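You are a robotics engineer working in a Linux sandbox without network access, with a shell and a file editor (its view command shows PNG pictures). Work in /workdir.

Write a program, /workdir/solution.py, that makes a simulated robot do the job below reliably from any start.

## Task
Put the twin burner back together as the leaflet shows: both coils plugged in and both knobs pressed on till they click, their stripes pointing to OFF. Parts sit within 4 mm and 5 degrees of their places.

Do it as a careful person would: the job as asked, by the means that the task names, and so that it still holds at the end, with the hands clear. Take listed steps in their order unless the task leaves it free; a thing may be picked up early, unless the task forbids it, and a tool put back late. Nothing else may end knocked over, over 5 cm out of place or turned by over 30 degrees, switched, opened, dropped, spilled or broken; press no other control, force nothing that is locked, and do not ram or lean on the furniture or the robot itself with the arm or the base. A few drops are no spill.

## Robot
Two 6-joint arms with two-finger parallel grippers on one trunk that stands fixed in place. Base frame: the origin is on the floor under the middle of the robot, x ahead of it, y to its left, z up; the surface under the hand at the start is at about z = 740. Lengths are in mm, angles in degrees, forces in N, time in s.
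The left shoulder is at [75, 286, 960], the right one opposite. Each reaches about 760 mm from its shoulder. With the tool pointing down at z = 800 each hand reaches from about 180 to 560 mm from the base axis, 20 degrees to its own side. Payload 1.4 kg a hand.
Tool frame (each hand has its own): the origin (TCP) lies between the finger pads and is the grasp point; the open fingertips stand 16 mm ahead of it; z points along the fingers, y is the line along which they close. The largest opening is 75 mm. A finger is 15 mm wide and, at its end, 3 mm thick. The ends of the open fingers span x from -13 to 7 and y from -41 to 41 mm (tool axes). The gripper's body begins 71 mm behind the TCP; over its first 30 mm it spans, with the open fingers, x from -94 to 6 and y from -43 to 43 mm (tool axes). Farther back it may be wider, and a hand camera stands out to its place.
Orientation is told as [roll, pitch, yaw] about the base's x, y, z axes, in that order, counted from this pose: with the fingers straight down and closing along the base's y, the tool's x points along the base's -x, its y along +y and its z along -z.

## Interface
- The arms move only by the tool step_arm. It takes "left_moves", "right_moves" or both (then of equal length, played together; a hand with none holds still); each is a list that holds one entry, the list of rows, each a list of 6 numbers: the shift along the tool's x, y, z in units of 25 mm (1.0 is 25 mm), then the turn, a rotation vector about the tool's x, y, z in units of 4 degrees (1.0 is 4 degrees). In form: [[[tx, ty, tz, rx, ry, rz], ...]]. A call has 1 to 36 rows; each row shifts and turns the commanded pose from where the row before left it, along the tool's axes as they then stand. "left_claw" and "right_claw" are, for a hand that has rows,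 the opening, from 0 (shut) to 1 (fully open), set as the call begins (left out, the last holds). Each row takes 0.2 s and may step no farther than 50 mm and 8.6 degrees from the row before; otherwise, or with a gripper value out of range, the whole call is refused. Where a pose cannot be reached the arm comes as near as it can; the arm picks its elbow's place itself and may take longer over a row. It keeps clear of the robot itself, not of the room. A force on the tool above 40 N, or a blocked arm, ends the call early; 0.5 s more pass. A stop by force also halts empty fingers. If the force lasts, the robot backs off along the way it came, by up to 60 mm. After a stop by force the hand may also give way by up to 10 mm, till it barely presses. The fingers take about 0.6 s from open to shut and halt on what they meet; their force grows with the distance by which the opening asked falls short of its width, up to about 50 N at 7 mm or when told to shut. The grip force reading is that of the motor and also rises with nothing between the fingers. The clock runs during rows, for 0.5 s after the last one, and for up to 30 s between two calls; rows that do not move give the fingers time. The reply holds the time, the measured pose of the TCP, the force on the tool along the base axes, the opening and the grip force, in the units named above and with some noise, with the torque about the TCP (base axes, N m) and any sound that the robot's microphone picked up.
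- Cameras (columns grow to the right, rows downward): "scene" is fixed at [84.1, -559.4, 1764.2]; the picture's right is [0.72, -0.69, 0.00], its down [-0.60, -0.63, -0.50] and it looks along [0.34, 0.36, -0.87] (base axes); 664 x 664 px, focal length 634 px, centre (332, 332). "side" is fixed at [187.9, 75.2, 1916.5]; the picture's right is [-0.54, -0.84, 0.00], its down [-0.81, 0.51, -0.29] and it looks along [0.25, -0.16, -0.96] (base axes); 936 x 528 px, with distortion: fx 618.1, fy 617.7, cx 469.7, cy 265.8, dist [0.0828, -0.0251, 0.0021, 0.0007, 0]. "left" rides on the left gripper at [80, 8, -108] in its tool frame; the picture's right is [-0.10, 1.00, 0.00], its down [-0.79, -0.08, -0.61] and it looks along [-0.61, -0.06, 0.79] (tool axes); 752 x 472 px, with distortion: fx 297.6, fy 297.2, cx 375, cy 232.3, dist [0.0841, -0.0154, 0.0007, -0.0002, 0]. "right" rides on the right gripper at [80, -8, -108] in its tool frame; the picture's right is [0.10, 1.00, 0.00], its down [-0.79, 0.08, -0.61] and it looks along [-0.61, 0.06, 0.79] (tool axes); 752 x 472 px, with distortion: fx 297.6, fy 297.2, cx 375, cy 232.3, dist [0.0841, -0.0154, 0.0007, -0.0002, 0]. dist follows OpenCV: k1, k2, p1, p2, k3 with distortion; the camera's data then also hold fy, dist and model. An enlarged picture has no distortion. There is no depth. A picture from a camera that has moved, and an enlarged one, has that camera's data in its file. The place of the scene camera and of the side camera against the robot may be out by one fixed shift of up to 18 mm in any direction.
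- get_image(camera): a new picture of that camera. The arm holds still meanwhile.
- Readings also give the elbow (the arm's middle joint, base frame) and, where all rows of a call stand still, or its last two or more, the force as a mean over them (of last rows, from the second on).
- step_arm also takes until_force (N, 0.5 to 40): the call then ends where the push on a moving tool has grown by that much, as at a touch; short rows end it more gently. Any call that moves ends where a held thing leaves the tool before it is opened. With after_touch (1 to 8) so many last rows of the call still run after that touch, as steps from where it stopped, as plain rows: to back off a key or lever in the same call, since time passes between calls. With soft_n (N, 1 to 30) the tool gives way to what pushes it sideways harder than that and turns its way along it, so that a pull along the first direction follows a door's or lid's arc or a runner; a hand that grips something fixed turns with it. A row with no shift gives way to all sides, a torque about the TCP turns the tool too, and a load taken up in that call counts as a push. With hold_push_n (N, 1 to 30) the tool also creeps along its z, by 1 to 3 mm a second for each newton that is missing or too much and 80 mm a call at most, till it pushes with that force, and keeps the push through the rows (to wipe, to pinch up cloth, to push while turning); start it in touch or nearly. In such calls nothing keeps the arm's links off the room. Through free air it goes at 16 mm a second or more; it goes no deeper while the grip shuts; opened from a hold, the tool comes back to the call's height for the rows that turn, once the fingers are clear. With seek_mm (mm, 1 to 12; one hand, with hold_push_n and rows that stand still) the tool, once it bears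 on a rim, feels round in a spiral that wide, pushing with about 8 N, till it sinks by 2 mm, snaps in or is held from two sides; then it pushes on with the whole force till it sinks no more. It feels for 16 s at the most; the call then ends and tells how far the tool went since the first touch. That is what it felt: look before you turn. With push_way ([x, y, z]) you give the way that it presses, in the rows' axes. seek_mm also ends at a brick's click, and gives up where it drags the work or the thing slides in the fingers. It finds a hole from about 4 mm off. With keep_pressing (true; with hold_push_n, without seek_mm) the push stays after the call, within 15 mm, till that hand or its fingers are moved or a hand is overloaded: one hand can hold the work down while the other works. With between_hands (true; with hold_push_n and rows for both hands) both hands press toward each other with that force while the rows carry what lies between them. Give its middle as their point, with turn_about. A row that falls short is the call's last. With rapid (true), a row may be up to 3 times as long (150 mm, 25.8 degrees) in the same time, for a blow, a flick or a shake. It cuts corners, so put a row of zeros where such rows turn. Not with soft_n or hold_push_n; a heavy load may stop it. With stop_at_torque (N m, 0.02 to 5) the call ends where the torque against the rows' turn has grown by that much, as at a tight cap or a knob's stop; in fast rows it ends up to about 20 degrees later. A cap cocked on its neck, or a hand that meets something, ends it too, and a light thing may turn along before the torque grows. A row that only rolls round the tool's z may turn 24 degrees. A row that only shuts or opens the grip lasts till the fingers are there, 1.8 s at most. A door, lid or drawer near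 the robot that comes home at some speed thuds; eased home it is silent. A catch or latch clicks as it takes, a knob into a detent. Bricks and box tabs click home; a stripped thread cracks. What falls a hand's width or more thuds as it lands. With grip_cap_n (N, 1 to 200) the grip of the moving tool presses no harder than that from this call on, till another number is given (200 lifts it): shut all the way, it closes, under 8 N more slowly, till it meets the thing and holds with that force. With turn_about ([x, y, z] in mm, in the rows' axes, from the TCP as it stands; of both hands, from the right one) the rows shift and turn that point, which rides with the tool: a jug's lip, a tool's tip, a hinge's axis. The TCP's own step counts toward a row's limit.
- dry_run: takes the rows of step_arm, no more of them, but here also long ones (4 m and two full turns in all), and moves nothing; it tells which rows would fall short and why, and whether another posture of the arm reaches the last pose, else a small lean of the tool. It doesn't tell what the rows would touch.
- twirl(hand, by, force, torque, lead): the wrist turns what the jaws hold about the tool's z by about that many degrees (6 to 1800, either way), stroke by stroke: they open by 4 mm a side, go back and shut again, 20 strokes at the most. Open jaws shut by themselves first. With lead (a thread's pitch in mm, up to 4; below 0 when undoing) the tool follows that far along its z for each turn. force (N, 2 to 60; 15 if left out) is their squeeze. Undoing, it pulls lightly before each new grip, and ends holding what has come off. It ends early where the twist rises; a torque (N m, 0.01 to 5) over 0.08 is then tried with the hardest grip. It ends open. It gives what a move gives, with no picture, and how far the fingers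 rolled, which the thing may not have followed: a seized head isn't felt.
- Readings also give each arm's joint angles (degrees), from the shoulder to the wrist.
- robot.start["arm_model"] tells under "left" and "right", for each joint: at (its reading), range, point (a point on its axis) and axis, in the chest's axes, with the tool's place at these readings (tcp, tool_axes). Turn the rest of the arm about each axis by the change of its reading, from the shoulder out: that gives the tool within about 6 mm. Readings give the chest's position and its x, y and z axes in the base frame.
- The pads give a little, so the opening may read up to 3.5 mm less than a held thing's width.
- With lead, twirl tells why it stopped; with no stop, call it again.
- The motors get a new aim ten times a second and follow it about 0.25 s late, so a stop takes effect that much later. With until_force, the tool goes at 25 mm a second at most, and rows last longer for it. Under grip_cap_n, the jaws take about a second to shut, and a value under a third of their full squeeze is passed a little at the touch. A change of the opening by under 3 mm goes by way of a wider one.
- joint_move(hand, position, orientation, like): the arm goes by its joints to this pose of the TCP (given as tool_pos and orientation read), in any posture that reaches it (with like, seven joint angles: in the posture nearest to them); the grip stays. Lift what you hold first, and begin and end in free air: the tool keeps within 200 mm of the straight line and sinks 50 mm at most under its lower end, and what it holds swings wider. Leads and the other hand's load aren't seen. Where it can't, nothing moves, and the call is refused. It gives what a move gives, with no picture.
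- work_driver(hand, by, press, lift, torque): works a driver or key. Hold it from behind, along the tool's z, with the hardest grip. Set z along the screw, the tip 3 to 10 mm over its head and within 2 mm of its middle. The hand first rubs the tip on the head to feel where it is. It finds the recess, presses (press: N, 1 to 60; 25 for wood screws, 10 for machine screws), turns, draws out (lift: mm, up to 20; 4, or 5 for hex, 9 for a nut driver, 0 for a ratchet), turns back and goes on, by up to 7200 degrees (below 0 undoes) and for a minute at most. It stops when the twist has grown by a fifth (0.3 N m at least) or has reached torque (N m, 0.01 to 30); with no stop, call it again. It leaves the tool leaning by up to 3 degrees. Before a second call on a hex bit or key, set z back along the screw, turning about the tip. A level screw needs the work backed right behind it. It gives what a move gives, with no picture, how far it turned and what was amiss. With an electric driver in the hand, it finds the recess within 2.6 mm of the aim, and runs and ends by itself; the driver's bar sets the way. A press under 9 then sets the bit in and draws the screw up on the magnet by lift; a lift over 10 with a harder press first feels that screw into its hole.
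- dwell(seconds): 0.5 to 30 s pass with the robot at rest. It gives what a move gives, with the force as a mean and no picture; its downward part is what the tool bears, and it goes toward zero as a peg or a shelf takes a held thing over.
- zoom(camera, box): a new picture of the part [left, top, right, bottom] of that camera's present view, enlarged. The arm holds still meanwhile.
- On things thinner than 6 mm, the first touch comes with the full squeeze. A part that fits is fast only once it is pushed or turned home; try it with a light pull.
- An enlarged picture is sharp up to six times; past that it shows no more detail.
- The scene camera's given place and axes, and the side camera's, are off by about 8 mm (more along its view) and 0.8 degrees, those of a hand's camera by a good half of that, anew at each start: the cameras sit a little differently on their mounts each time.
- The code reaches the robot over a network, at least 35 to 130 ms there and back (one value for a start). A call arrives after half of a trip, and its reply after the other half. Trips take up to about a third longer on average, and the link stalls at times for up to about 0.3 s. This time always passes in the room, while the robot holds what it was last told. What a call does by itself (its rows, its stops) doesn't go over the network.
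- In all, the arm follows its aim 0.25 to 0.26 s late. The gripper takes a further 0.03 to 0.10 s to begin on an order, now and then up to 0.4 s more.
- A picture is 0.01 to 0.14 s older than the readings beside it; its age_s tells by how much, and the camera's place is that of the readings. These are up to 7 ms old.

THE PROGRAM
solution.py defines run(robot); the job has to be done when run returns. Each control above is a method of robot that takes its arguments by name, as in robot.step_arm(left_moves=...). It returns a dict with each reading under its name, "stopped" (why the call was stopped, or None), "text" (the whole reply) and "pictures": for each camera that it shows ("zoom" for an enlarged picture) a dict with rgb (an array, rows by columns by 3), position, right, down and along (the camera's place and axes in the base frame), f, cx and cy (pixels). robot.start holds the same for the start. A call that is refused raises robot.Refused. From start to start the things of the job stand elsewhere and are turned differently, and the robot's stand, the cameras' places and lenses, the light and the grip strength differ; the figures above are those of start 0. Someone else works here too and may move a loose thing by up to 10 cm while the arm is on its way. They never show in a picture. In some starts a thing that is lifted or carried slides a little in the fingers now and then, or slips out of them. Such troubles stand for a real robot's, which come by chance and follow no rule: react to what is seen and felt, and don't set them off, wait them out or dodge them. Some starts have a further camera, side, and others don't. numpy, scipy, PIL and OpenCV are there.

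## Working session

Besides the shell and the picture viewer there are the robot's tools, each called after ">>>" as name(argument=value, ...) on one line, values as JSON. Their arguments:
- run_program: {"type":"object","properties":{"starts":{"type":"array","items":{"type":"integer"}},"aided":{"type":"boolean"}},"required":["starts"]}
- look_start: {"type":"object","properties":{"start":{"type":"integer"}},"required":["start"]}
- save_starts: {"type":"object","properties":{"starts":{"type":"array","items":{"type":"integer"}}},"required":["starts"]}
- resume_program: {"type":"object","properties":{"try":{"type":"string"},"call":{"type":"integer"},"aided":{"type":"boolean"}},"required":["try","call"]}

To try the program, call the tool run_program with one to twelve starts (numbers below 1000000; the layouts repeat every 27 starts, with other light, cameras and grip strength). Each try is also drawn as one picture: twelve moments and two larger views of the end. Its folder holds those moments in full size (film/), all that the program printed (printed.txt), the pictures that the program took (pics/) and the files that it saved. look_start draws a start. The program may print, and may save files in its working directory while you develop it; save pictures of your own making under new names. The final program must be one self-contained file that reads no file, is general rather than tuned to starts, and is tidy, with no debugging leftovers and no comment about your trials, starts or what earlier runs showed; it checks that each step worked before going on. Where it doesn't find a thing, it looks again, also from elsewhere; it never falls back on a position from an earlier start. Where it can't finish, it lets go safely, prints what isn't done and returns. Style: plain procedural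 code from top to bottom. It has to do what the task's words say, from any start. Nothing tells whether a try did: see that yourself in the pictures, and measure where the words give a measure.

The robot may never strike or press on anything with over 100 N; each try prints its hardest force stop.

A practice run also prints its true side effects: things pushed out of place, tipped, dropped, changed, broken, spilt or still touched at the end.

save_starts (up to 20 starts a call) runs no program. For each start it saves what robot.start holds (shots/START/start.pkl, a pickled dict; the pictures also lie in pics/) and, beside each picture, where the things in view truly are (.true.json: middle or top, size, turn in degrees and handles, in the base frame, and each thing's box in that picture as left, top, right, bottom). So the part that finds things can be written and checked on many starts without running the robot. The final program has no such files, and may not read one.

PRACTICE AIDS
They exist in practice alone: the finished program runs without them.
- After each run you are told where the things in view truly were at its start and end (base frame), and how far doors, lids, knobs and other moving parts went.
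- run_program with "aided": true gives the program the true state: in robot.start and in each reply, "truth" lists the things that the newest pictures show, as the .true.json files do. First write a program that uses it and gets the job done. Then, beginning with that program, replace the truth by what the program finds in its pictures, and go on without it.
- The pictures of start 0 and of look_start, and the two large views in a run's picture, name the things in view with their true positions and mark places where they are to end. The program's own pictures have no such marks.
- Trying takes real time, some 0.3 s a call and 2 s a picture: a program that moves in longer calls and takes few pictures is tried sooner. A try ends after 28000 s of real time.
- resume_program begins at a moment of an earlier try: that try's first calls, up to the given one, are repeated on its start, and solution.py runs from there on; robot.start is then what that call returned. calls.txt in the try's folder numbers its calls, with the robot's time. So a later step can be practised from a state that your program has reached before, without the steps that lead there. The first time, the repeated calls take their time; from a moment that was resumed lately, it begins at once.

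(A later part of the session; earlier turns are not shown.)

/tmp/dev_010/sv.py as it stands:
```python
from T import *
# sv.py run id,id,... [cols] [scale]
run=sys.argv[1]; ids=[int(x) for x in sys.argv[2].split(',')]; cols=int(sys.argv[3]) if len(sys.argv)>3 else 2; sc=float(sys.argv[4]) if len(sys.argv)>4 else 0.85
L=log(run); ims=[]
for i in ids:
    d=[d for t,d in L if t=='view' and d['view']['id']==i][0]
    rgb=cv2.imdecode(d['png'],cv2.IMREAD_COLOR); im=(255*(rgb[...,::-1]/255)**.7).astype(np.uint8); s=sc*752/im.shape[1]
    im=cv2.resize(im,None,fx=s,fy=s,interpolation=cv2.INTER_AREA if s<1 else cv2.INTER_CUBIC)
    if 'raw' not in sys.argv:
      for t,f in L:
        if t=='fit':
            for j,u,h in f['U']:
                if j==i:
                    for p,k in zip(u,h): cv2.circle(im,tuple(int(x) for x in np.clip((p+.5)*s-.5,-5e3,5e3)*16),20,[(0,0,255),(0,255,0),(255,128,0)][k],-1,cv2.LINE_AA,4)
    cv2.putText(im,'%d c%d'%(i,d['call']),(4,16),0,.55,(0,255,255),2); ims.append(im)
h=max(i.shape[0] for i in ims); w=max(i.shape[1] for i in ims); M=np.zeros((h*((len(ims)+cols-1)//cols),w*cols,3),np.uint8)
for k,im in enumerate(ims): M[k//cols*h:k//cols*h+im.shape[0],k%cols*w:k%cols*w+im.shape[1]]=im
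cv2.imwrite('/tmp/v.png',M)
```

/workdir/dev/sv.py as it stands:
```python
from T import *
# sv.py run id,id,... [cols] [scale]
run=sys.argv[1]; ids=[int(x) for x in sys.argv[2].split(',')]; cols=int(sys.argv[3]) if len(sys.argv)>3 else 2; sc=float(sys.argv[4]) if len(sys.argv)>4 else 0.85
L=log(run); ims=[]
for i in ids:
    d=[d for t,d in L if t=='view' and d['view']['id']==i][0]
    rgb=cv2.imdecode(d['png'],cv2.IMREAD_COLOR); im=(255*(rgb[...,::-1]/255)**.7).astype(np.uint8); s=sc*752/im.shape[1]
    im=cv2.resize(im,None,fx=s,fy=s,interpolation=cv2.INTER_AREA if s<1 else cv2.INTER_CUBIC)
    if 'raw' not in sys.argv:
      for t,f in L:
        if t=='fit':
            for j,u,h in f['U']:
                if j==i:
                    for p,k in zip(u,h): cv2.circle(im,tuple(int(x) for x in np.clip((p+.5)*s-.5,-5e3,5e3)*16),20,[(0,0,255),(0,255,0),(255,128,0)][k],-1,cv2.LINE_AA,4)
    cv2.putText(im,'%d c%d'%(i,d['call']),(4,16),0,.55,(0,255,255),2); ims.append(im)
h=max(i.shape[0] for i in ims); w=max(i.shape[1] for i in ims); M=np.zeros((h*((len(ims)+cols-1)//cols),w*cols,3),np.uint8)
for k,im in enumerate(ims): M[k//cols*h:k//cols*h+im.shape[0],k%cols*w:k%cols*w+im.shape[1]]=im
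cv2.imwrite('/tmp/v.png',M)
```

```bash
cd /workdir; dev/py dev/tl.py 014_start1 140 680 | grep MSG | grep -v "hold coil" | cut -c1-170
```

```text
141 MSG inspect ring 0.8 [-0.9  0.3  2.5 -0.1  0.1  0. ]
155 MSG pick off coil [ 4.3 -2.3  2.2 -1.1 -1.1  0.1] q [ 20.9  68.   56.3  15.1  71.  -22.7]
168 MSG off [-20.4   0.2   6.7   0.2  -0.7   0.6] miss [ 0.4 -1.4 -1.  -0.1  0.5 -0.3]
173 MSG off [-17.5  -0.3   3.1  -0.1   0.4  -0.1] miss [ 0.1  0.4  0.1  0.  -0.3  0. ]
181 MSG off [-14.6  -0.8   1.8   0.1  -0.    0. ] miss [-0.2  0.9 -1.4 -0.1  0.  -0. ]
188 MSG off [-15.   -0.9   2.3   0.3   0.8  -0.9] miss [-0.2  2.6 -0.3 -0.1 -0.6  0.4]
195 MSG off [-14.7  -0.3   1.9   0.1   0.3   0.1] miss [-0.2  0.1 -0.9 -0.  -0.3 -0. ]
195 MSG push [-14.7  -0.3   1.9   0.1   0.3   0.1] trail [-0.5  1.   0.4  1.4  2.1  0.7] [-0.2 -0.3  4. ]
196 MSG push [-14.1  -1.2   2.5  -0.2   0.2  -0.2] trail [-1.   1.6 -2.  -3.4 -0.9 -1.7] [-9.8  5.   4.8]
197 MSG push [-13.2  -0.3   2.1   0.    0.1   0. ] trail [-1.2  2.1 -2.2 -3.7  1.2 -2. ] [-13.6   6.4   5.8]
198 MSG push [-13.7  -1.4   1.9  -0.5   0.7  -0.8] trail [-1.2  2.5 -2.3 -4.1 -0.1 -1.9] [-16.    8.6   9.2]
199 MSG push [-13.   -0.8   1.8  -0.3   0.5  -0.5] trail [-0.9  2.8 -2.2 -4.6  3.3 -1.2] [-15.2   9.5   9.9]
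200 MSG push [-12.6  -0.7   1.5  -0.3   0.5  -0.5] trail [-1.3  3.2 -2.5 -5.   3.8 -2.1] [-17.9  10.5  12.3]
201 MSG push [-12.6  -1.1   1.2  -0.1   0.7  -0.5] trail [-1.4  3.4 -2.4 -5.7  4.3 -1.8] [-19.9  12.3  14.3]
201 MSG pushed coil [-12.6  -1.1   1.2  -0.1   0.7  -0.5] False 7
210 MSG off [-17.5   0.2   4.8   1.   -0.    0.4] miss [-0.5 -0.9  1.9 -0.4  0.  -0.2]
217 MSG off [-11.4   1.   11.1   2.7   7.3  -4.2] miss [-1.5  7.3  5.2 -1.1 -5.7  2.1]
224 MSG off [-9.9 -3.5 13.6 -1.8 -0.9 -0.8] miss [ -2.    4.9 -11.7   0.7   0.7   0.4]
231 MSG off [-10.9  -2.9  11.9  -0.7  -0.1  -2.1] miss [-1.7  7.2 -8.6  0.3  0.   1.1]
239 MSG off [-13.4  -8.7   9.   -2.3  -1.4   3. ] miss [ -0.5   2.6 -10.2   0.9   1.1  -1.5]
246 MSG off [-15.6  12.3   7.9  -2.3  -1.4  -0.2] miss [  0.  -12.3  -9.4   0.9   1.1   0.1]
253 MSG off [-0.9 -5.7  4.7 -0.7 -4.4  3.4] miss [ -4.   -0.7 -11.8   0.3   3.5  -1.7]
253 MSG push [-0.9 -5.7  4.7 -0.7 -4.4  3.4] trail [ 0.5  1.7 -0.6  3.3  2.4 -0.5] [-4.3  6.3  5.7]
254 MSG push [ 7.  -4.2  4.3 -0.5 -2.1 -0.5] trail [-1.   1.6 -1.2  2.8 -0.9 -1.1] [-9.6  4.2  5.1]
255 MSG push [ 7.2 -4.5  4.4 -0.6 -0.5 -1.2] trail [-1.4  2.4 -1.5  2.6 -0.1  0.5] [-11.8   5.6   7.2]
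256 MSG push [ 8.2 -3.6  3.8 -0.4 -0.3 -1. ] trail [-1.7  2.8 -1.5  2.4  2.7  0.7] [-14.2   6.3   9.4]
257 MSG push [ 8.6 -4.   3.8 -0.5 -0.1 -0.9] trail [-2.1  3.2 -1.6  0.4  3.   0.7] [-16.6   7.7  11.8]
258 MSG push [ 9.  -4.9  3.4 -0.8  0.2 -1.2] trail [-2.3  3.4 -1.5 -0.4  3.9 -0.3] [-19.2   8.9  14.1]
259 MSG push [ 9.  -5.   3.  -0.9  0.3 -1.3] trail [-2.4  3.7 -0.8  0.   4.9 -0.6] [-17.2   6.8  15.2]
260 MSG push [ 9.1 -4.9  3.  -1.   0.4 -1.4] trail [-2.5  3.9 -0.3 -0.2  6.2 -0.6] [-16.1   4.7  16.2]
261 MSG push [ 9.1 -4.9  2.7 -1.   0.4 -1.4] trail [-2.6  4.  -0.7  1.5  7.3 -0.6] [-17.7   5.9  15.8]
262 MSG push [ 9.2 -4.6  2.6 -1.   0.5 -1.3] trail [-2.6  4.2 -0.7  2.   8.4 -0.7] [-17.5   5.6  16.1]
263 MSG push [ 9.4 -4.7  2.5 -1.   0.4 -1.3] trail [-2.7  4.4 -0.7  1.2  9.5 -1. ] [-17.7   5.   17.6]
264 MSG push [ 9.5 -4.5  2.2 -0.9  0.5 -1.2] trail [-2.8  4.5 -1.1  2.7 10.5 -1.2] [-20.2   7.4  18.5]
265 MSG push [ 9.7 -4.4  2.2 -0.9  0.5 -1.1] trail [-3.   4.7 -0.9  2.4 11.5 -1.6] [-19.6   6.1  18. ]
266 MSG push [ 9.8 -4.4  2.  -0.9  0.5 -1.1] trail [-3.1  4.8 -1.1  2.8 12.4 -1.7] [-21.2   7.6  19.8]
267 MSG push [10.2 -4.6  2.1 -0.9  0.5 -1. ] trail [-3.3  4.9 -0.7  1.2 13.3 -1.9] [-20.6   7.1  20.8]
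268 MSG push [10.3 -4.4  1.9 -0.9  0.5 -1. ] trail [-3.4  5.1 -1.1  3.  14.2 -2.1] [-22.    6.6  19.9]
269 MSG pushed coil [10.5 -4.4  1.8 -0.9  0.5 -1. ] False 16
276 MSG off [-18.5   2.4   7.1   0.5  -2.4   1.7] miss [-0.1 -4.3 -3.8 -0.2  1.9 -0.8]
283 MSG off [-23.1   4.    6.4   0.3   0.8  -0.4] miss [ 1.2 -2.1  2.4 -0.1 -0.6  0.2]
287 MSG off [-18.    1.5   5.1  -0.8  -0.6   1.1] miss [-0.3 -2.6  1.3  0.3  0.4 -0.6]
291 MSG off [-7.2  7.1 -1.   2.5 -1.8  5.9] miss [ -2.8 -16.7   0.3  -1.    1.5  -2.9]
298 MSG base not seen 0.4 30
298 MSG off [-18.1  -1.3   2.6   0.2   0.1   1. ] miss [ 0.3  0.6  0.6 -0.1 -0.1 -0.5]
304 MSG base not seen 0.4 43
304 MSG off [ -8.7  -0.9   6.7  -4.8   8.9 -14.5] miss [-0.7 30.4  9.2  1.8 -7.2  7.3]
311 MSG base not seen 0.3 81
311 MSG off [-22.4  -8.4   9.3   2.5  -5.9   8.5] miss [  2.8  -6.5 -18.1  -0.9   4.8  -4.3]
318 MSG base not seen 0.3 20
318 MSG off [-5.   4.1 -0.7  2.4 -3.5  4.9] miss [ -2.9 -11.8  -4.9  -0.9   2.8  -2.5]
318 MSG push [-5.   4.1 -0.7  2.4 -3.5  4.9] trail [-0.3  1.4 -0.6  1.5  1.4 -1.4] [-5.4  3.7  5.4]
319 MSG push [ 3.5  5.1 -2.   1.3 -1.7  0.3] trail [-0.3  1.3 -1.2  1.  -2.2  0.2] [-7.4  4.2  3.3]
320 MSG push [ 3.9  1.7 -2.1  0.3  0.9 -0.2] trail [-0.3  1.5 -1.3  0.1 -1.5  1.3] [-10.3   5.8   5.3]
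321 MSG push [ 4.6  1.1 -1.7  0.3  0.6 -0.2] trail [-0.   1.6 -1.5 -4.7  0.7 -0.3] [-9.   7.1  6.9]
322 MSG push [ 5.1  0.9 -1.7  0.1  0.6 -0. ] trail [-0.5  1.7 -1.9 -4.7  0.1 -0.3] [-11.2   7.6   8.6]
323 MSG push [ 5.6  0.8 -2.   0.1  0.6 -0. ] trail [-0.6  1.7 -2.1 -4.5  0.3 -0.9] [-12.4   7.7   8.3]
324 MSG push [ 5.7  0.6 -1.9  0.1  0.6 -0.2] trail [-0.7  1.4 -2.5 -3.5  0.1 -1.1] [-13.    8.    6.7]
325 MSG push [ 6.3  1.  -1.7  0.2  0.6 -0. ] trail [-0.7  1.2 -2.7 -3.7  1.  -1.2] [-13.9   7.7   5. ]
326 MSG push [ 6.6 -1.  -2.  -0.   0.7 -0.4] trail [-0.9  1.7 -2.7 -5.2  0.6 -1.5] [-15.1   8.3   8. ]
327 MSG push [ 7.5 -0.6 -0.8 -0.1  0.5 -0.2] trail [-1.  -1.4 -2.9 -4.9  1.6 -1.7] [-11.6   5.2  -1.2]
328 MSG push [ 7.4 -0.6 -2.4  0.3  0.9 -0.4] trail [-1.2  1.7 -2.8 -2.8  1.8 -1.8] [-15.7   8.    6.6]
329 MSG push [ 8.1 -0.6 -1.   0.1  0.7 -0.3] trail [-1.3 -1.3 -1.5 -6.3  2.  -2. ] [-7.9  1.6  0.8]
330 MSG push [ 8.2 -0.6 -1.9 -0.   0.8 -0.4] trail [-1.4  1.7 -2.9 -6.4  2.3 -2.2] [-14.9   7.2   8.9]
331 MSG push [ 9.2 -0.9 -1.  -0.1  0.6 -0.3] trail [-1.5 -0.8 -3.  -6.6  2.6 -2.4] [-13.6   5.7   1.2]
332 MSG push [ 9.4 -0.5 -1.6  0.   0.7 -0.2] trail [-1.7  1.1 -3.2 -6.6  2.7 -2.6] [-16.6   7.1   6.2]
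333 MSG push [ 9.8 -0.4 -1.2 -0.   0.6 -0.3] trail [-1.8  0.3 -3.4 -6.5  2.9 -2.8] [-15.4   6.    4.3]
334 MSG pushed coil [20.1  1.2 -0.5  0.2 -0.8  0.3] False 16
344 MSG base not seen 0.4 60
344 MSG off [-20.9  -1.6   7.5  -0.3   0.3  -0.3] miss [ 0.6  1.   0.6  0.1 -0.2  0.2]
347 MSG off [-10.9  -6.3  -2.5  -0.1  -0.6   2.4] miss [-1.8  0.6  4.1  0.1  0.5 -1.2]
354 MSG off [-14.6  -3.4   3.8   0.8  -0.9   1.1] miss [-0.7  0.3 -2.3 -0.3  0.8 -0.5]
358 MSG off [-16.4  -2.5   2.6   1.1  -0.7   1.6] miss [-0.1 -1.7 -0.8 -0.4  0.6 -0.8]
364 MSG off [-14.6  -1.6   0.6  -0.3  -0.    0.9] miss [-0.3 -1.3  0.2  0.1  0.  -0.4]
370 MSG off [-15.5  -2.2   0.6  -0.1  -0.    0. ] miss [ 0.   0.9  0.2  0.   0.  -0. ]
370 MSG push [-15.5  -2.2   0.6  -0.1  -0.    0. ] trail [-0.4 -2.2 -1.  -0.5 -1.4 -0.2] [-0.4 -1.9 -8. ]
371 MSG push [-14.5   1.   -4.4   0.1   0.6  -0.2] trail [-0.5  0.4 -1.5 -0.  -1.4 -0.6] [-6.8  2.6  0.5]
372 MSG push [-11.1   1.5  -1.2   0.3   0.2   0.2] trail [-0.3 -2.7 -1.5 -0.4  0.9 -0.6] [-1.4 -0.6 -8.3]
373 MSG push [-8.   0.4  0.3  0.1 -0.2 -0.1] trail [-0.6  0.8 -1.7 -0.4 -1.7 -0.4] [-6.8  2.3  0.2]
374 MSG push [-4.2  0.1 -0.5 -0.2  0.2 -0.1] trail [-0.4  0.6 -1.6 -0.3 -1.3  0.1] [-7.3  3.1  1.1]
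375 MSG push [ 0.6  0.1  1.   0.1 -0.2 -0.1] trail [-0.4  0.8 -1.5 -0.5  0.7 -0.2] [-7.2  3.3  0.7]
376 MSG push [ 3.8  0.7 -1.   0.1  0.3  0.1] trail [-0.4  0.7 -1.6 -0.6 -1.5 -0.2] [-7.4  3.   0.8]
377 MSG push [ 7.6 -0.3  0.5  0.   0.1  0.1] trail [-0.4  0.8 -1.5 -0.8 -1.6 -0.6] [-7.6  3.   1.3]
378 MSG push [10.5  0.1 -0.6 -0.  -0.  -0.2] trail [-0.4  0.8 -1.8 -0.5 -1.5 -0.4] [-7.4  3.4  1.2]
379 MSG push [14.3  0.5 -1.5  0.2  0.4  0.1] trail [-0.4  0.6 -1.5 -1.  -0.8 -0.4] [-7.7  3.4  0.8]
380 MSG push [16.   0.2 -1.6  0.1  0.3 -0.1] trail [-0.5  0.6 -1.8 -1.9 -1.5 -0.7] [-8.2  3.5  0.7]
381 MSG push [17.9  0.5 -1.4  0.4  0.5 -0. ] trail [-0.6  0.7 -1.7 -1.6 -1.4 -0.7] [-8.5  3.   0.4]
382 MSG push [21.1  0.5 -1.7 -0.1  0.2  0. ] trail [-0.5  0.5 -2.  -4.1 -1.4 -0.8] [-6.7  2.7  1.7]
383 MSG push [22.7  0.8 -1.7  0.2  0.4 -0. ] trail [-0.6  0.6 -2.1 -1.3 -1.2 -0.8] [-8.8  3.4  0.2]
384 MSG push [23.6  0.7 -1.2  0.1  0.6 -0.2] trail [-0.6  0.7 -2.3 -3.7 -1.  -0.9] [-10.6   4.4   2. ]
385 MSG push [24.5  1.2 -1.6  0.3  0.6 -0. ] trail [-0.5  0.9 -2.5 -5.1  1.3 -1. ] [-11.8   5.7   2.8]
386 MSG pushed coil [24.4  0.8 -1.6  0.1  0.6 -0.1] False 16
394 MSG base not seen 0.4 82
394 MSG off [-26.8  -6.   12.7  -3.6   4.4  -9.8] miss [ 3.  24.5  1.2  1.4 -3.7  4.9]
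398 MSG base not seen 0.2 24
398 MSG off [-18.3   1.4   5.4  -0.6  -0.7  -1.4] miss [-0.2  1.2 -0.6  0.3  0.5  0.7]
401 MSG base not seen 0.3 24
401 MSG off [-18.3   0.    2.1  -0.1   0.4   0.1] miss [ 0.4 -0.3  0.2  0.  -0.3 -0.1]
409 MSG base not seen 0.3 27
409 MSG off [-13.   -1.9   2.4  -0.3  -0.2  -0.4] miss [-0.7  2.7 -3.2  0.1  0.2  0.2]
416 MSG base not seen 0.4 58
416 MSG off [-5.3  5.8  4.6  1.1 -3.5  4. ] miss [ -2.9 -13.1 -10.9  -0.4   2.8  -2. ]
423 MSG off [ -5.7  -9.2  -3.1  -4.2   7.1 -10.9] miss [-2.1 30.5 13.8  1.6 -5.7  5.4]
423 MSG push [ -5.7  -9.2  -3.1  -4.2   7.1 -10.9] trail [-0.1  0.7 -1.   0.9 -1.5  1.5] [-5.2  3.1  1.8]
424 MSG push [-3.1 -7.9  5.7 -2.8 -0.1 -0.6] trail [ 0.4  0.3  0.7 -1.5  2.9 -0.1] [ 2.  -0.3  2.9]
425 MSG push [ 1.4 -6.8  5.9 -1.4 -0.3 -0.7] trail [-0.7  1.4 -1.   2.9  3.2 -1.9] [-6.5  4.2  4.8]
426 MSG push [ 5.5 -6.7  6.3 -1.2 -0.5 -0.5] trail [-1.   1.7 -0.8  3.2  3.3 -2.1] [-7.4  3.2  5.9]
427 MSG push [ 6.6 -8.   4.2 -1.4  0.4 -1.4] trail [-1.2  2.  -0.7  3.1  2.1 -2.5] [-8.8  3.4  6.8]
428 MSG push [ 7.  -7.2  3.5 -1.3  0.3 -1.2] trail [-1.5  2.3  1.2  2.8  5.6 -2.9] [-4.3 -1.3  9.4]
429 MSG push [11.1 -3.2  3.2 -1.1  0.1 -0.2] trail [-1.3  2.5  0.   3.8  5.9 -3.3] [-7.3  1.6  9.6]
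430 MSG push [20.  -1.9  4.  -0.8 -0.6  0.5] trail [-1.   2.3 -0.2  4.3  5.6 -3.4] [-8.   3.4  8.4]
431 MSG push [26.2 -2.3  4.3 -0.8 -0.8  0.1] trail [-1.2  2.5 -0.5  5.3  2.8 -3.4] [-8.8  2.9  9.1]
432 MSG push [32.5 -3.3  4.4 -0.7 -0.9 -0.2] trail [-1.3  2.5 -0.3  5.8  2.9 -3.2] [-9.3  3.1  9.4]
433 MSG push [33.2 -3.6  3.7 -0.6 -0.3 -0.8] trail [-1.7  3.2 -0.9  6.1  3.3 -3.3] [-15.7   5.9  13.2]
434 MSG push [33.7 -3.2  3.4 -0.4 -0.2 -0.7] trail [-2.   3.7 -1.2  6.1  6.1 -2.5] [-17.6   7.1  14.6]
435 MSG push [33.6 -3.1  2.9 -0.3 -0.1 -0.8] trail [-2.4  4.2 -1.5  6.   6.3 -2.5] [-20.2   8.9  17.8]
436 MSG push [34.1 -3.4  2.9 -0.3  0.  -0.7] trail [-2.7  4.7 -1.6  3.1  6.5 -2.6] [-22.5  10.6  21.2]
437 MSG push [34.9 -4.1  2.8 -0.6  0.  -0.9] trail [-2.9  5.  -1.8  1.6  7.1 -3.5] [-25.1  12.6  24.7]
438 MSG push [34.5 -4.8  1.5 -0.5  0.7 -1.2] trail [-3.1  5.3 -1.6  5.2  8.2 -3.6] [-27.   13.1  24.7]
439 MSG pushed coil [35.  -5.4  1.5 -1.4  0.3 -1.3] False 16
442 MSG FAIL coil 1 the coil did not snap in
464 MSG pick off coil [ 1.2 -1.3  2.2 -0.5 -0.2  0.1] q [ 25.9  69.7  48.3  29.4  79.9 -16.7]
478 MSG off [-19.5  -1.2   7.6  -0.7   0.2   0.5] miss [ 0.1  0.1 -0.1  0.3 -0.2 -0.2]
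482 MSG off [-19.2  -1.6   2.6  -0.2  -0.   -0.4] miss [ 0.7  2.4 -0.1  0.1  0.   0.2]
485 MSG off [-17.4  -1.8   2.9  -0.3  -0.3   0. ] miss [ 0.2  1.7 -0.9  0.1  0.2 -0. ]
488 MSG off [-16.6   1.2   0.3   0.3   0.1   0.1] miss [ 0.3 -1.4  0.2 -0.1 -0.1 -0. ]
491 MSG off [-16.7   1.2   0.5   0.3   0.1  -0.7] miss [ 0.4  0.2  0.  -0.1 -0.1  0.4]
491 MSG push [-16.7   1.2   0.5   0.3   0.1  -0.7] trail [-0.4  0.7 -1.7  0.5 -1.2 -0.4] [-6.4  3.8 -0.1]
492 MSG push [-12.9  -1.1   0.2  -0.2   0.    0.3] trail [-0.5  0.7 -1.7 -2.1  1.   0.7] [-7.8  5.6  0.8]
493 MSG push [-10.1   0.5   0.1  -0.    0.3   0.1] trail [-0.5  0.8 -1.8  0.5 -1.2 -1. ] [-7.9  4.4 -0. ]
494 MSG push [-7.5  0.6 -0.   0.1  0.2  0.2] trail [-0.5  0.9 -2.  -1.6 -0.3 -1.2] [-8.7  4.8  0.6]
495 MSG push [-4.4  0.7  0.1  0.   0.3 -0. ] trail [-0.5  1.  -1.9  0.  -1.1 -1.1] [-8.5  4.8  0.1]
496 MSG push [-1.3  1.   0.   0.1  0.2  0.2] trail [-0.5  1.  -2.  -1.4 -0.2 -1.3] [-8.9  5.5  1. ]
497 MSG pushed coil [-0.1  1.4  0.3  0.3  0.5  0. ] True 6
501 MSG inspect coil 0.8 [-0.5  0.6  0.7  0.2 -0.1  0.4]
516 MSG pick off coil [ 4.   0.3  5.6 -0.1 -1.1  0. ] q [  7.9  66.8  50.7  36.6  85.5 -11.5]
529 MSG off [-20.6   1.2   5.7   0.2   0.3   0. ] miss [ 0.5 -1.3  1.8 -0.1 -0.3 -0. ]
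533 MSG off [-16.9  -0.2   2.2  -0.1  -0.3  -0. ] miss [-0.   0.2 -0.2  0.   0.2  0. ]
541 MSG off [-15.4  -1.5   1.   -0.2   0.4   0.5] miss [-0.   0.5 -0.   0.1 -0.3 -0.2]
541 MSG push [-15.4  -1.5   1.   -0.2   0.4   0.5] trail [-0.1  0.5 -1.   0.4  0.9 -0.8] [-4.7 -0.9 -1.4]
542 MSG push [-10.9   0.5   0.4  -0.   -0.1   0.2] trail [-0.1  0.7 -1.4 -2.1  1.   1. ] [-6.6 -2.6 -0.5]
543 MSG push [-6.7  1.5  0.   0.1 -0.   0.2] trail [-0.6  0.6 -1.3 -0.5 -0.5 -0.8] [-7.2 -1.6 -0.4]
544 MSG push [-3.6 -0.  -0.1  0.1  0.  -0. ] trail [-0.5  0.8 -1.6  0.1 -0.2 -0.8] [-7.3 -0.6 -1. ]
545 MSG push [-2.  -0.   0.3  0.1  0.2  0. ] trail [-0.6  1.1 -1.8  0.  -0.  -0.9] [-8.9 -0.9 -0.4]
546 MSG pushed coil [-0.5 -0.5  0.3 -0.1  0.5 -0. ] True 5
550 MSG inspect coil 0.9 [-1.2 -0.   0.5 -0.2  0.2  0.1]
565 MSG pick off knob [ 0.3 -1.8 -3.6  0.6 -1.3  0.6] q [18.8 82.6 31.3 12.1 91.1  0.7]
566 MSG FAIL knob 1 the fingers missed the knob
584 MSG pick off knob [-0.2 -0.5  2.5 -0.1  0.4 -0.2] q [-12.4  56.9  68.2  54.9  91.3 -45.5]
587 MSG hold knob 0.9 [ 0.6 -1.5  1.2  0.2 -0.6  0. ] w 10.7
590 MSG hold knob 0.9 [-0.1  0.4  0.2 -0.4  0.1  1. ] w 10.7
593 MSG hold knob 0.9 [ 0.2 -0.3 -0.4  0.5  0.4 -0.3] w 10.7
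593 MSG off [-2.3  0.2 48.2 -0.7  0.7  0.1] miss [ 2.3 -0.3 -0.3  0.4 -0.4 -0. ]
601 MSG hold knob 1.0 [ 0.2 -0.  -0.3  0.   0.1  0. ] w 10.7
601 MSG off [-0.6 -0.1 16.4  0.3  0.1 -0. ] miss [ 0.6  0.  -0.1 -0.1 -0.   0. ]
601 MSG push [-0.6 -0.1 16.4  0.3  0.1 -0. ] trail [-0.2  1.3  0.7 -1.1 -0.7 -1. ] [-0.9  0.1  2.9]
602 MSG push [ 0.8  1.7 13.   0.2 -0.4  0.2] trail [ 0.1  1.3  0.8 -1.1  0.8  0.2] [-0.2 -0.5  3.1]
603 MSG push [-0.2 -0.8  8.3  0.2  0.  -0.2] trail [-0.3  1.4  0.7 -0.9 -0.6 -0.2] [0.7 0.4 3.7]
604 MSG push [-0.9 -0.2  4.2 -0.3  0.   0.2] trail [ 0.3  1.3  0.5 -1.2  0.7  0.1] [-0.9 -1.4  2.8]
605 MSG push [ 0.4 -0.5  3.2  0.1  0.1 -0.2] trail [-0.3  1.6  1.2 -1.8 -0.7 -0.3] [-0.5  1.   5.5]
606 MSG pushed knob [-0.4 -0.1  2.  -0.1 -0.1  0.1] True 5
611 MSG inspect knob 0.8 [-0.7 -0.1  0.9  0.5  1.4  1. ]
655 MSG FAIL knob -1 no knob was found within reach
```

```bash
cd /workdir; dev/py dev/tl.py 014_start1 142 232 | grep -v "genexpr\|MSG push " | cut -c1-150
```

```text
142 237 play swing r [ 289.3 -400.6  959.9] err [-0.7 -0.6 -0.1 -0.   0.1 -0.5]
143     {'left_claw': 0.0} w 0.4 F [-12.32, 7.06, -4.9]  []
143 240 play swing l [473.1  86.2 953. ] err [-2.3 -1.6 -0.4 -0.2  0.5  0.1]
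144   view 51 l f298
145   view 52 l f680
146   view 53 l f844
147     {'left_claw': 0.56} w 41.8 F [-12.8, 3.8, 0.3]  []
147 247 play swing l [615.1  47.8 849.3] err [-2.5  1.5 -4.2  0.8  0.7  0.6]
148     {'left_claw': 0.56} w 41.8 F [0.01, -1.27, 3.3]  []
148 248 play glide l [617.5  45.6 800.5] err [-0.1 -0.7 -2.9  0.4 -0.2 -0.1]
149   view 54 l f316
150 251 play glide l [618.4  44.4 773.6] err [ 1.5 -1.3  1.6 -0.6 -0.6 -0.3]
151   view 55 l f316
152 252 play settle l [616.9  45.2 767.4] err [-0.  -0.  -0.6  0.1 -0.  -0.1]
153 254 play glide l [619.9  40.7 761.7] err [ 2.8 -4.4  5.7 -0.4 -0.8 -0.6]
154 255 play glide l [622.   43.  760.2] err [ 4.9 -2.   5.7 -0.9 -1.1  0.1]
155   view 56 l f316
155 MSG pick off coil [ 4.3 -2.3  2.2 -1.1 -1.1  0.1] q [ 20.9  68.   56.3  15.1  71.  -22.7]
156     {'left_claw': 0.0} w 24.7 F [-0.25, -0.23, 4.76]  []
157 259 play glide l [625.4  43.7 780.8] err [ 1.4  0.7  1.8  0.  -0.1  0. ]
158   view 57 l f316
158 MSG hold coil 0.5 [ 2.9  2.2 -1.2 -3.1 -0.5 -3.9] w 24.7
159 261 play glide l [629.6  42.9 860.1] err [ 4.2 -0.8  7.5 -0.5 -1.3  0.1]
160 265 play swing l [346.5   4.7 859.2] err [ 2.1 -2.   0.8 -0.5 -0.2 -0.2]
161   view 58 l f298
161 MSG hold coil 0.6 [-0.1 -0.1 -0.2 -0.3 -0.3  0. ] w 24.7
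161     fit track_base 0.90 44 [361.2 -99.6 799.4] yaw -1.5 tilt 0.1 d [-3.4  0.8  0.4  0.1  0.1  0.8]
162 267 play glide l [342.5   4.  844.3] err [ 2.7 -2.9  3.4 -1.1 -0.7 -0.1]
163   view 59 l f298
163 MSG hold coil 0.6 [ 0.4  0.  -0.6 -0.6  0.5 -0.5] w 24.7
163     fit track_base 0.78 42 [361.4 -99.1 798.8] yaw -1.5 tilt 0.1 d [ 0.2  0.5 -0.6  0.1  0.1 -0. ]
164 270 play glide l [342.1   6.1 834.5] err [ 0.6 -0.8  1.3 -0.1 -0.4 -0. ]
165 271 play settle l [338.5   9.4 830.9] err [-2.4  2.2 -2.6  0.5  0.6 -0.1]
166 273 play settle l [341.4   6.8 833.2] err [ 0.6 -0.5  0.3 -0.2 -0.2  0.1]
167   view 60 l f298
168   view 61 l f1271
168 MSG hold coil 0.6 [-0.   0.1  0.  -0.6 -0.  -0.2] w 24.7
168     fit line_up 0.50 137 [344.6   1.5 815.2] yaw -1.3 tilt 0.0 d [-0.6 -0.5  0.6 -0.1  0.6 -0.4]
168     fit track_base 0.75 118 [362.9 -99.5 799.2] yaw -1.5 tilt 0.2 d [ 1.6 -0.4  0.4 -0.1  0.1  0. ]
168 MSG off [-20.4   0.2   6.7   0.2  -0.7   0.6] miss [ 0.4 -1.4 -1.  -0.1  0.5 -0.3]
169 276 play glide l [343.9   5.1 828.9] err [-1.2 -1.5 -0.1 -0.  -0.1 -0. ]
170 277 play settle l [345.7   6.6 828.8] err [ 1.3  0.9 -0.  -0.   0.   0.2]
171 278 play settle l [345.2   5.8 829.1] err [ 0.  -0.3  0.2 -0.1 -0.  -0.1]
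172   view 62 l f298
173   view 63 l f1236
173 MSG hold coil 0.6 [ 0.2  0.1 -0.1 -0.2  0.2 -0.1] w 24.7
173     fit line_up 0.50 138 [348.5   1.  811. ] yaw -1.5 tilt 0.5 d [-0.3 -0.1  0.6 -0.2  0.4 -0.3]
173     fit track_base 0.74 161 [ 363.4 -100.   799.4] yaw -1.4 tilt 0.2 d [ 0.5 -0.5  0.1 -0.  -0.1  0.1]
173 MSG off [-17.5  -0.3   3.1  -0.1   0.4  -0.1] miss [ 0.1  0.4  0.1  0.  -0.3  0. ]
174 280 play glide l [347.8   5.5 828. ] err [ 0.8 -0.4  1.8 -0.1 -0.1  0.1]
175 282 play settle l [346.8   5.2 827.6] err [ 0.6 -0.7  0.4 -0.3 -0.1 -0.1]
176 283 play settle l [347.1   5.8 827.7] err [ 0.2 -0.8  0.8 -0.3 -0.   0.1]
177 284 play settle l [347.1   5.9 827.6] err [ 0.6 -0.8  0.6 -0.3 -0.   0.2]
178 285 play settle l [347.1   5.9 827.6] err [ 0.5 -0.8  0.7 -0.3 -0.   0.2]
179 286 play settle l [347.1   6.  827.6] err [ 0.6 -0.7  0.7 -0.3 -0.   0.2]
180   view 64 l f298
181   view 65 l f1246
181 MSG hold coil 0.6 [ 0.5  0.2  0.4 -0.5  0.2  0.1] w 24.7
181     fit line_up 0.48 131 [350.1   0.8 809.4] yaw -1.6 tilt 0.4 d [-0.4 -0.6  0.6  0.   0.5 -0.3]
181     fit track_base 0.77 172 [363.1 -98.9 798.3] yaw -1.2 tilt 0.2 d [-0.3  1.1 -1.1  0.2 -0.1  0.2]
181 MSG off [-14.6  -0.8   1.8   0.1  -0.    0. ] miss [-0.2  0.9 -1.4 -0.1  0.  -0. ]
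182 289 play settle l [347.2   6.1 827.5] err [ 1.  -0.7  0.7 -0.2 -0.3  0. ]
183 290 play settle l [347.1   6.2 827.5] err [ 0.7 -0.7  0.7 -0.2 -0.2 -0. ]
184 292 play settle l [347.1   6.2 827.5] err [ 0.8 -0.7  0.7 -0.2 -0.2  0. ]
185 293 play settle l [347.1   6.2 827.4] err [ 0.8 -0.7  0.6 -0.2 -0.2 -0. ]
186 294 play settle l [347.2   6.2 827.4] err [ 0.9 -0.7  0.7 -0.2 -0.2  0. ]
187   view 66 l f298
188   view 67 l f1236
188 MSG hold coil 0.6 [ 0.   0.  -0.  -0.2  0.2 -0.1] w 24.7
188     fit line_up 0.52 140 [350.1   1.5 809.3] yaw -2.1 tilt 0.7 d [-0.6 -0.2  0.7 -0.   0.8 -1.1]
188     fit track_base 0.80 178 [363.  -98.7 798.2] yaw -1.2 tilt 0.2 d [-0.1  0.1 -0.1  0.  -0.   0. ]
188 MSG off [-15.   -0.9   2.3   0.3   0.8  -0.9] miss [-0.2  2.6 -0.3 -0.1 -0.6  0.4]
189 296 play settle l [347.1   6.3 827.3] err [-1.  -0.9  0.1 -0.2  0.1 -0.6]
190 297 play settle l [347.4   6.4 827.4] err [-0.7 -0.8  0.2 -0.2  0.2 -0.3]
191 299 play settle l [347.5   6.6 827.3] err [-0.8 -0.6  0.  -0.2  0.2 -0.3]
192 300 play settle l [347.5   6.6 827.3] err [-0.8 -0.7  0.1 -0.2  0.2 -0.2]
193 301 play settle l [347.5   6.7 827.2] err [-0.7 -0.6  0.  -0.2  0.2 -0.2]
194   view 68 l f298
195   view 69 l f1257
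195 MSG hold coil 0.6 [ 0.2  0.5  0.5 -0.7 -0.5 -0.1] w 24.7
195     fit line_up 0.47 128 [350.6   2.  809.1] yaw -1.1 tilt 0.7 d [-0.3 -0.1  0.4 -0.   0.4 -0.2]
195     fit track_base 0.79 172 [363.8 -98.6 797.8] yaw -1.0 tilt 0.1 d [ 0.8  0.1 -0.5  0.   0.1  0.2]
195 MSG off [-14.7  -0.3   1.9   0.1   0.3   0.1] miss [-0.2  0.1 -0.9 -0.  -0.3 -0. ]
201 MSG pushed coil [-12.6  -1.1   1.2  -0.1   0.7  -0.5] False 7
203 312 play glide l [347.3   6.4 827.4] err [ 3.2 -0.7  2.2 -0.2 -0.9  0.8]
205 315 play glide l [342.9  10.4 829.4] err [-0.2  3.4 -2.8  1.1  0.1  0.1]
206 316 play settle l [346.1   6.3 833.2] err [ 2.1 -0.8  1.5 -0.2 -0.5  0.2]
207 317 play settle l [342.2   9.1 830. ] err [-1.9  2.1 -2.   0.6  0.6  0.2]
208 318 play settle l [344.6   5.9 832.8] err [ 0.2 -1.   0.8 -0.3  0.  -0.1]
209   view 70 l f298
210   view 71 l f1261
210 MSG hold coil 0.6 [ 0.3  0.2 -0.  -0.2  0.8  0.5] w 25.1
210     fit line_up 0.41 109 [347.7   1.3 814.9] yaw -1.4 tilt 0.6 d [-0.4 -0.3  0.7 -0.2  0.5 -0.2]
210     fit track_base 0.65 122 [ 362.6 -100.   801. ] yaw -1.6 tilt 0.3 d [-1.1 -1.4  3.2 -0.4  0.1 -0.6]
210 MSG off [-17.5   0.2   4.8   1.   -0.    0.4] miss [-0.5 -0.9  1.9 -0.4  0.  -0.2]
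211 321 play glide l [346.4   5.  830.4] err [ 1.3 -1.  -0.  -0.1 -0.6 -0.5]
212 322 play settle l [348.    7.2 830.1] err [ 1.7  2.1 -0.2  0.5 -0.4  0.4]
213 324 play settle l [346.1   5.5 830.2] err [ 0.   0.  -0.1 -0.1  0.2  0.4]
214 325 play settle l [346.2   5.5 830.1] err [-0.3 -0.3 -0.1 -0.  -0.2 -0.6]
215 326 play settle l [345.7   5.3 830. ] err [-0.1  0.1 -0.2  0.   0.   0. ]
216   view 72 l f298
217   view 73 l f1258
217 MSG hold coil 0.6 [-6.6  4.6 -5.2  5.7  6.6 -0.1] w 25.1
217     fit line_up 0.43 99 [353.6   2.2 820.2] yaw -5.5 tilt 7.5 d [-0.1 -0.1  0.5 -0.5  0.3 -0. ]
217     fit track_base 0.55 95 [362.7 -99.9 800.3] yaw -1.4 tilt 0.4 d [ 0.   0.1 -0.7  0.  -0.2  0.2]
217     fit track_base 0.53 93 [ 362.6 -100.8  800.3] yaw -1.3 tilt 0.5 d [-0.   1.2 -0.7 -0.  -0.2  0.3]
217 MSG off [-11.4   1.   11.1   2.7   7.3  -4.2] miss [-1.5  7.3  5.2 -1.1 -5.7  2.1]
218 329 play settle l [342.    4.2 832.2] err [ 3.2 -3.8  5.6 -1.2 -0.5  0.2]
219 331 play settle l [345.1   0.1 832.8] err [ 5.3 -6.3 10.5 -2.1 -1.6  0.3]
220 332 play settle l [345.4  -0.2 831. ] err [ 5.7 -5.8  9.5 -1.6 -1.6  0.1]
221 333 play settle l [344.9   0.  830.6] err [ 5.8 -6.7  8.1 -2.3 -1.8  0.2]
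222 334 play settle l [344.6   0.1 830.5] err [ 5.7 -6.3  8.  -2.1 -1.8  0.2]
223   view 74 l f298
224   view 75 l f1283
224 MSG hold coil 0.5 [0. 0. 0. 0. 0. 0.] w 24.9
224     fit line_up 0.47 107 [353.8  -3.2 821.3] yaw -2.4 tilt 1.7 d [-0.2 -0.1 -0.4  0.5  0.3 -0.3]
224     fit track_base 0.54 55 [ 361.8 -100.7  799.3] yaw -1.4 tilt 0.5 d [-0.9 -0.8 -1.   0.3 -0.3  0. ]
224     fit track_base 0.57 50 [ 361.5 -115.6  799. ] yaw -1.3 tilt 0.3 d [-0.2  0.3 -1.3  0.2 -0.1  0.1]
224 MSG off [-9.9 -3.5 13.6 -1.8 -0.9 -0.8] miss [ -2.    4.9 -11.7   0.7   0.7   0.4]
225 337 play settle l [343.4  -0.9 830.5] err [ 5.5 -7.   8.2 -2.3 -1.7 -0.1]
226 338 play settle l [344.2   0.1 830.2] err [ 6.2 -6.2  7.9 -2.1 -1.8  0.1]
227 340 play settle l [344.1   0.1 830.1] err [ 5.9 -6.3  7.9 -2.1 -1.8  0.2]
228 341 play settle l [344.2   0.1 829.9] err [ 5.9 -6.   7.5 -1.9 -1.9  0. ]
229 342 play settle l [344.    0.2 829.8] err [ 5.7 -5.8  7.5 -1.8 -1.8 -0. ]
230   view 76 l f298
231   view 77 l f1284
231 MSG hold coil 0.6 [ 1.  -0.1  0.3  1.   1.3  0.6] w 24.9
231     fit line_up 0.42 99 [353.5  -2.3 819.7] yaw -3.8 tilt 1.0 d [ 0.2  0.5 -0.3  0.4 -0.6 -0.2]
231     fit track_base 0.56 58 [ 361.9 -101.   799.2] yaw -1.4 tilt 0.4 d [ 0.1 -0.3 -0.1  0.1  0.  -0.1]
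231 MSG off [-10.9  -2.9  11.9  -0.7  -0.1  -2.1] miss [-1.7  7.2 -8.6  0.3  0.   1.1]
232 346 play glide l [345.6  -4.5 829.5] err [ 6.1 -7.2 11.2 -2.8 -1.6  0.1]
```

```bash
cd /workdir; dev/py dev/sv.py 014_start1 55,56,57,58,66,67 2 0.95
```

```text
(no output)
```

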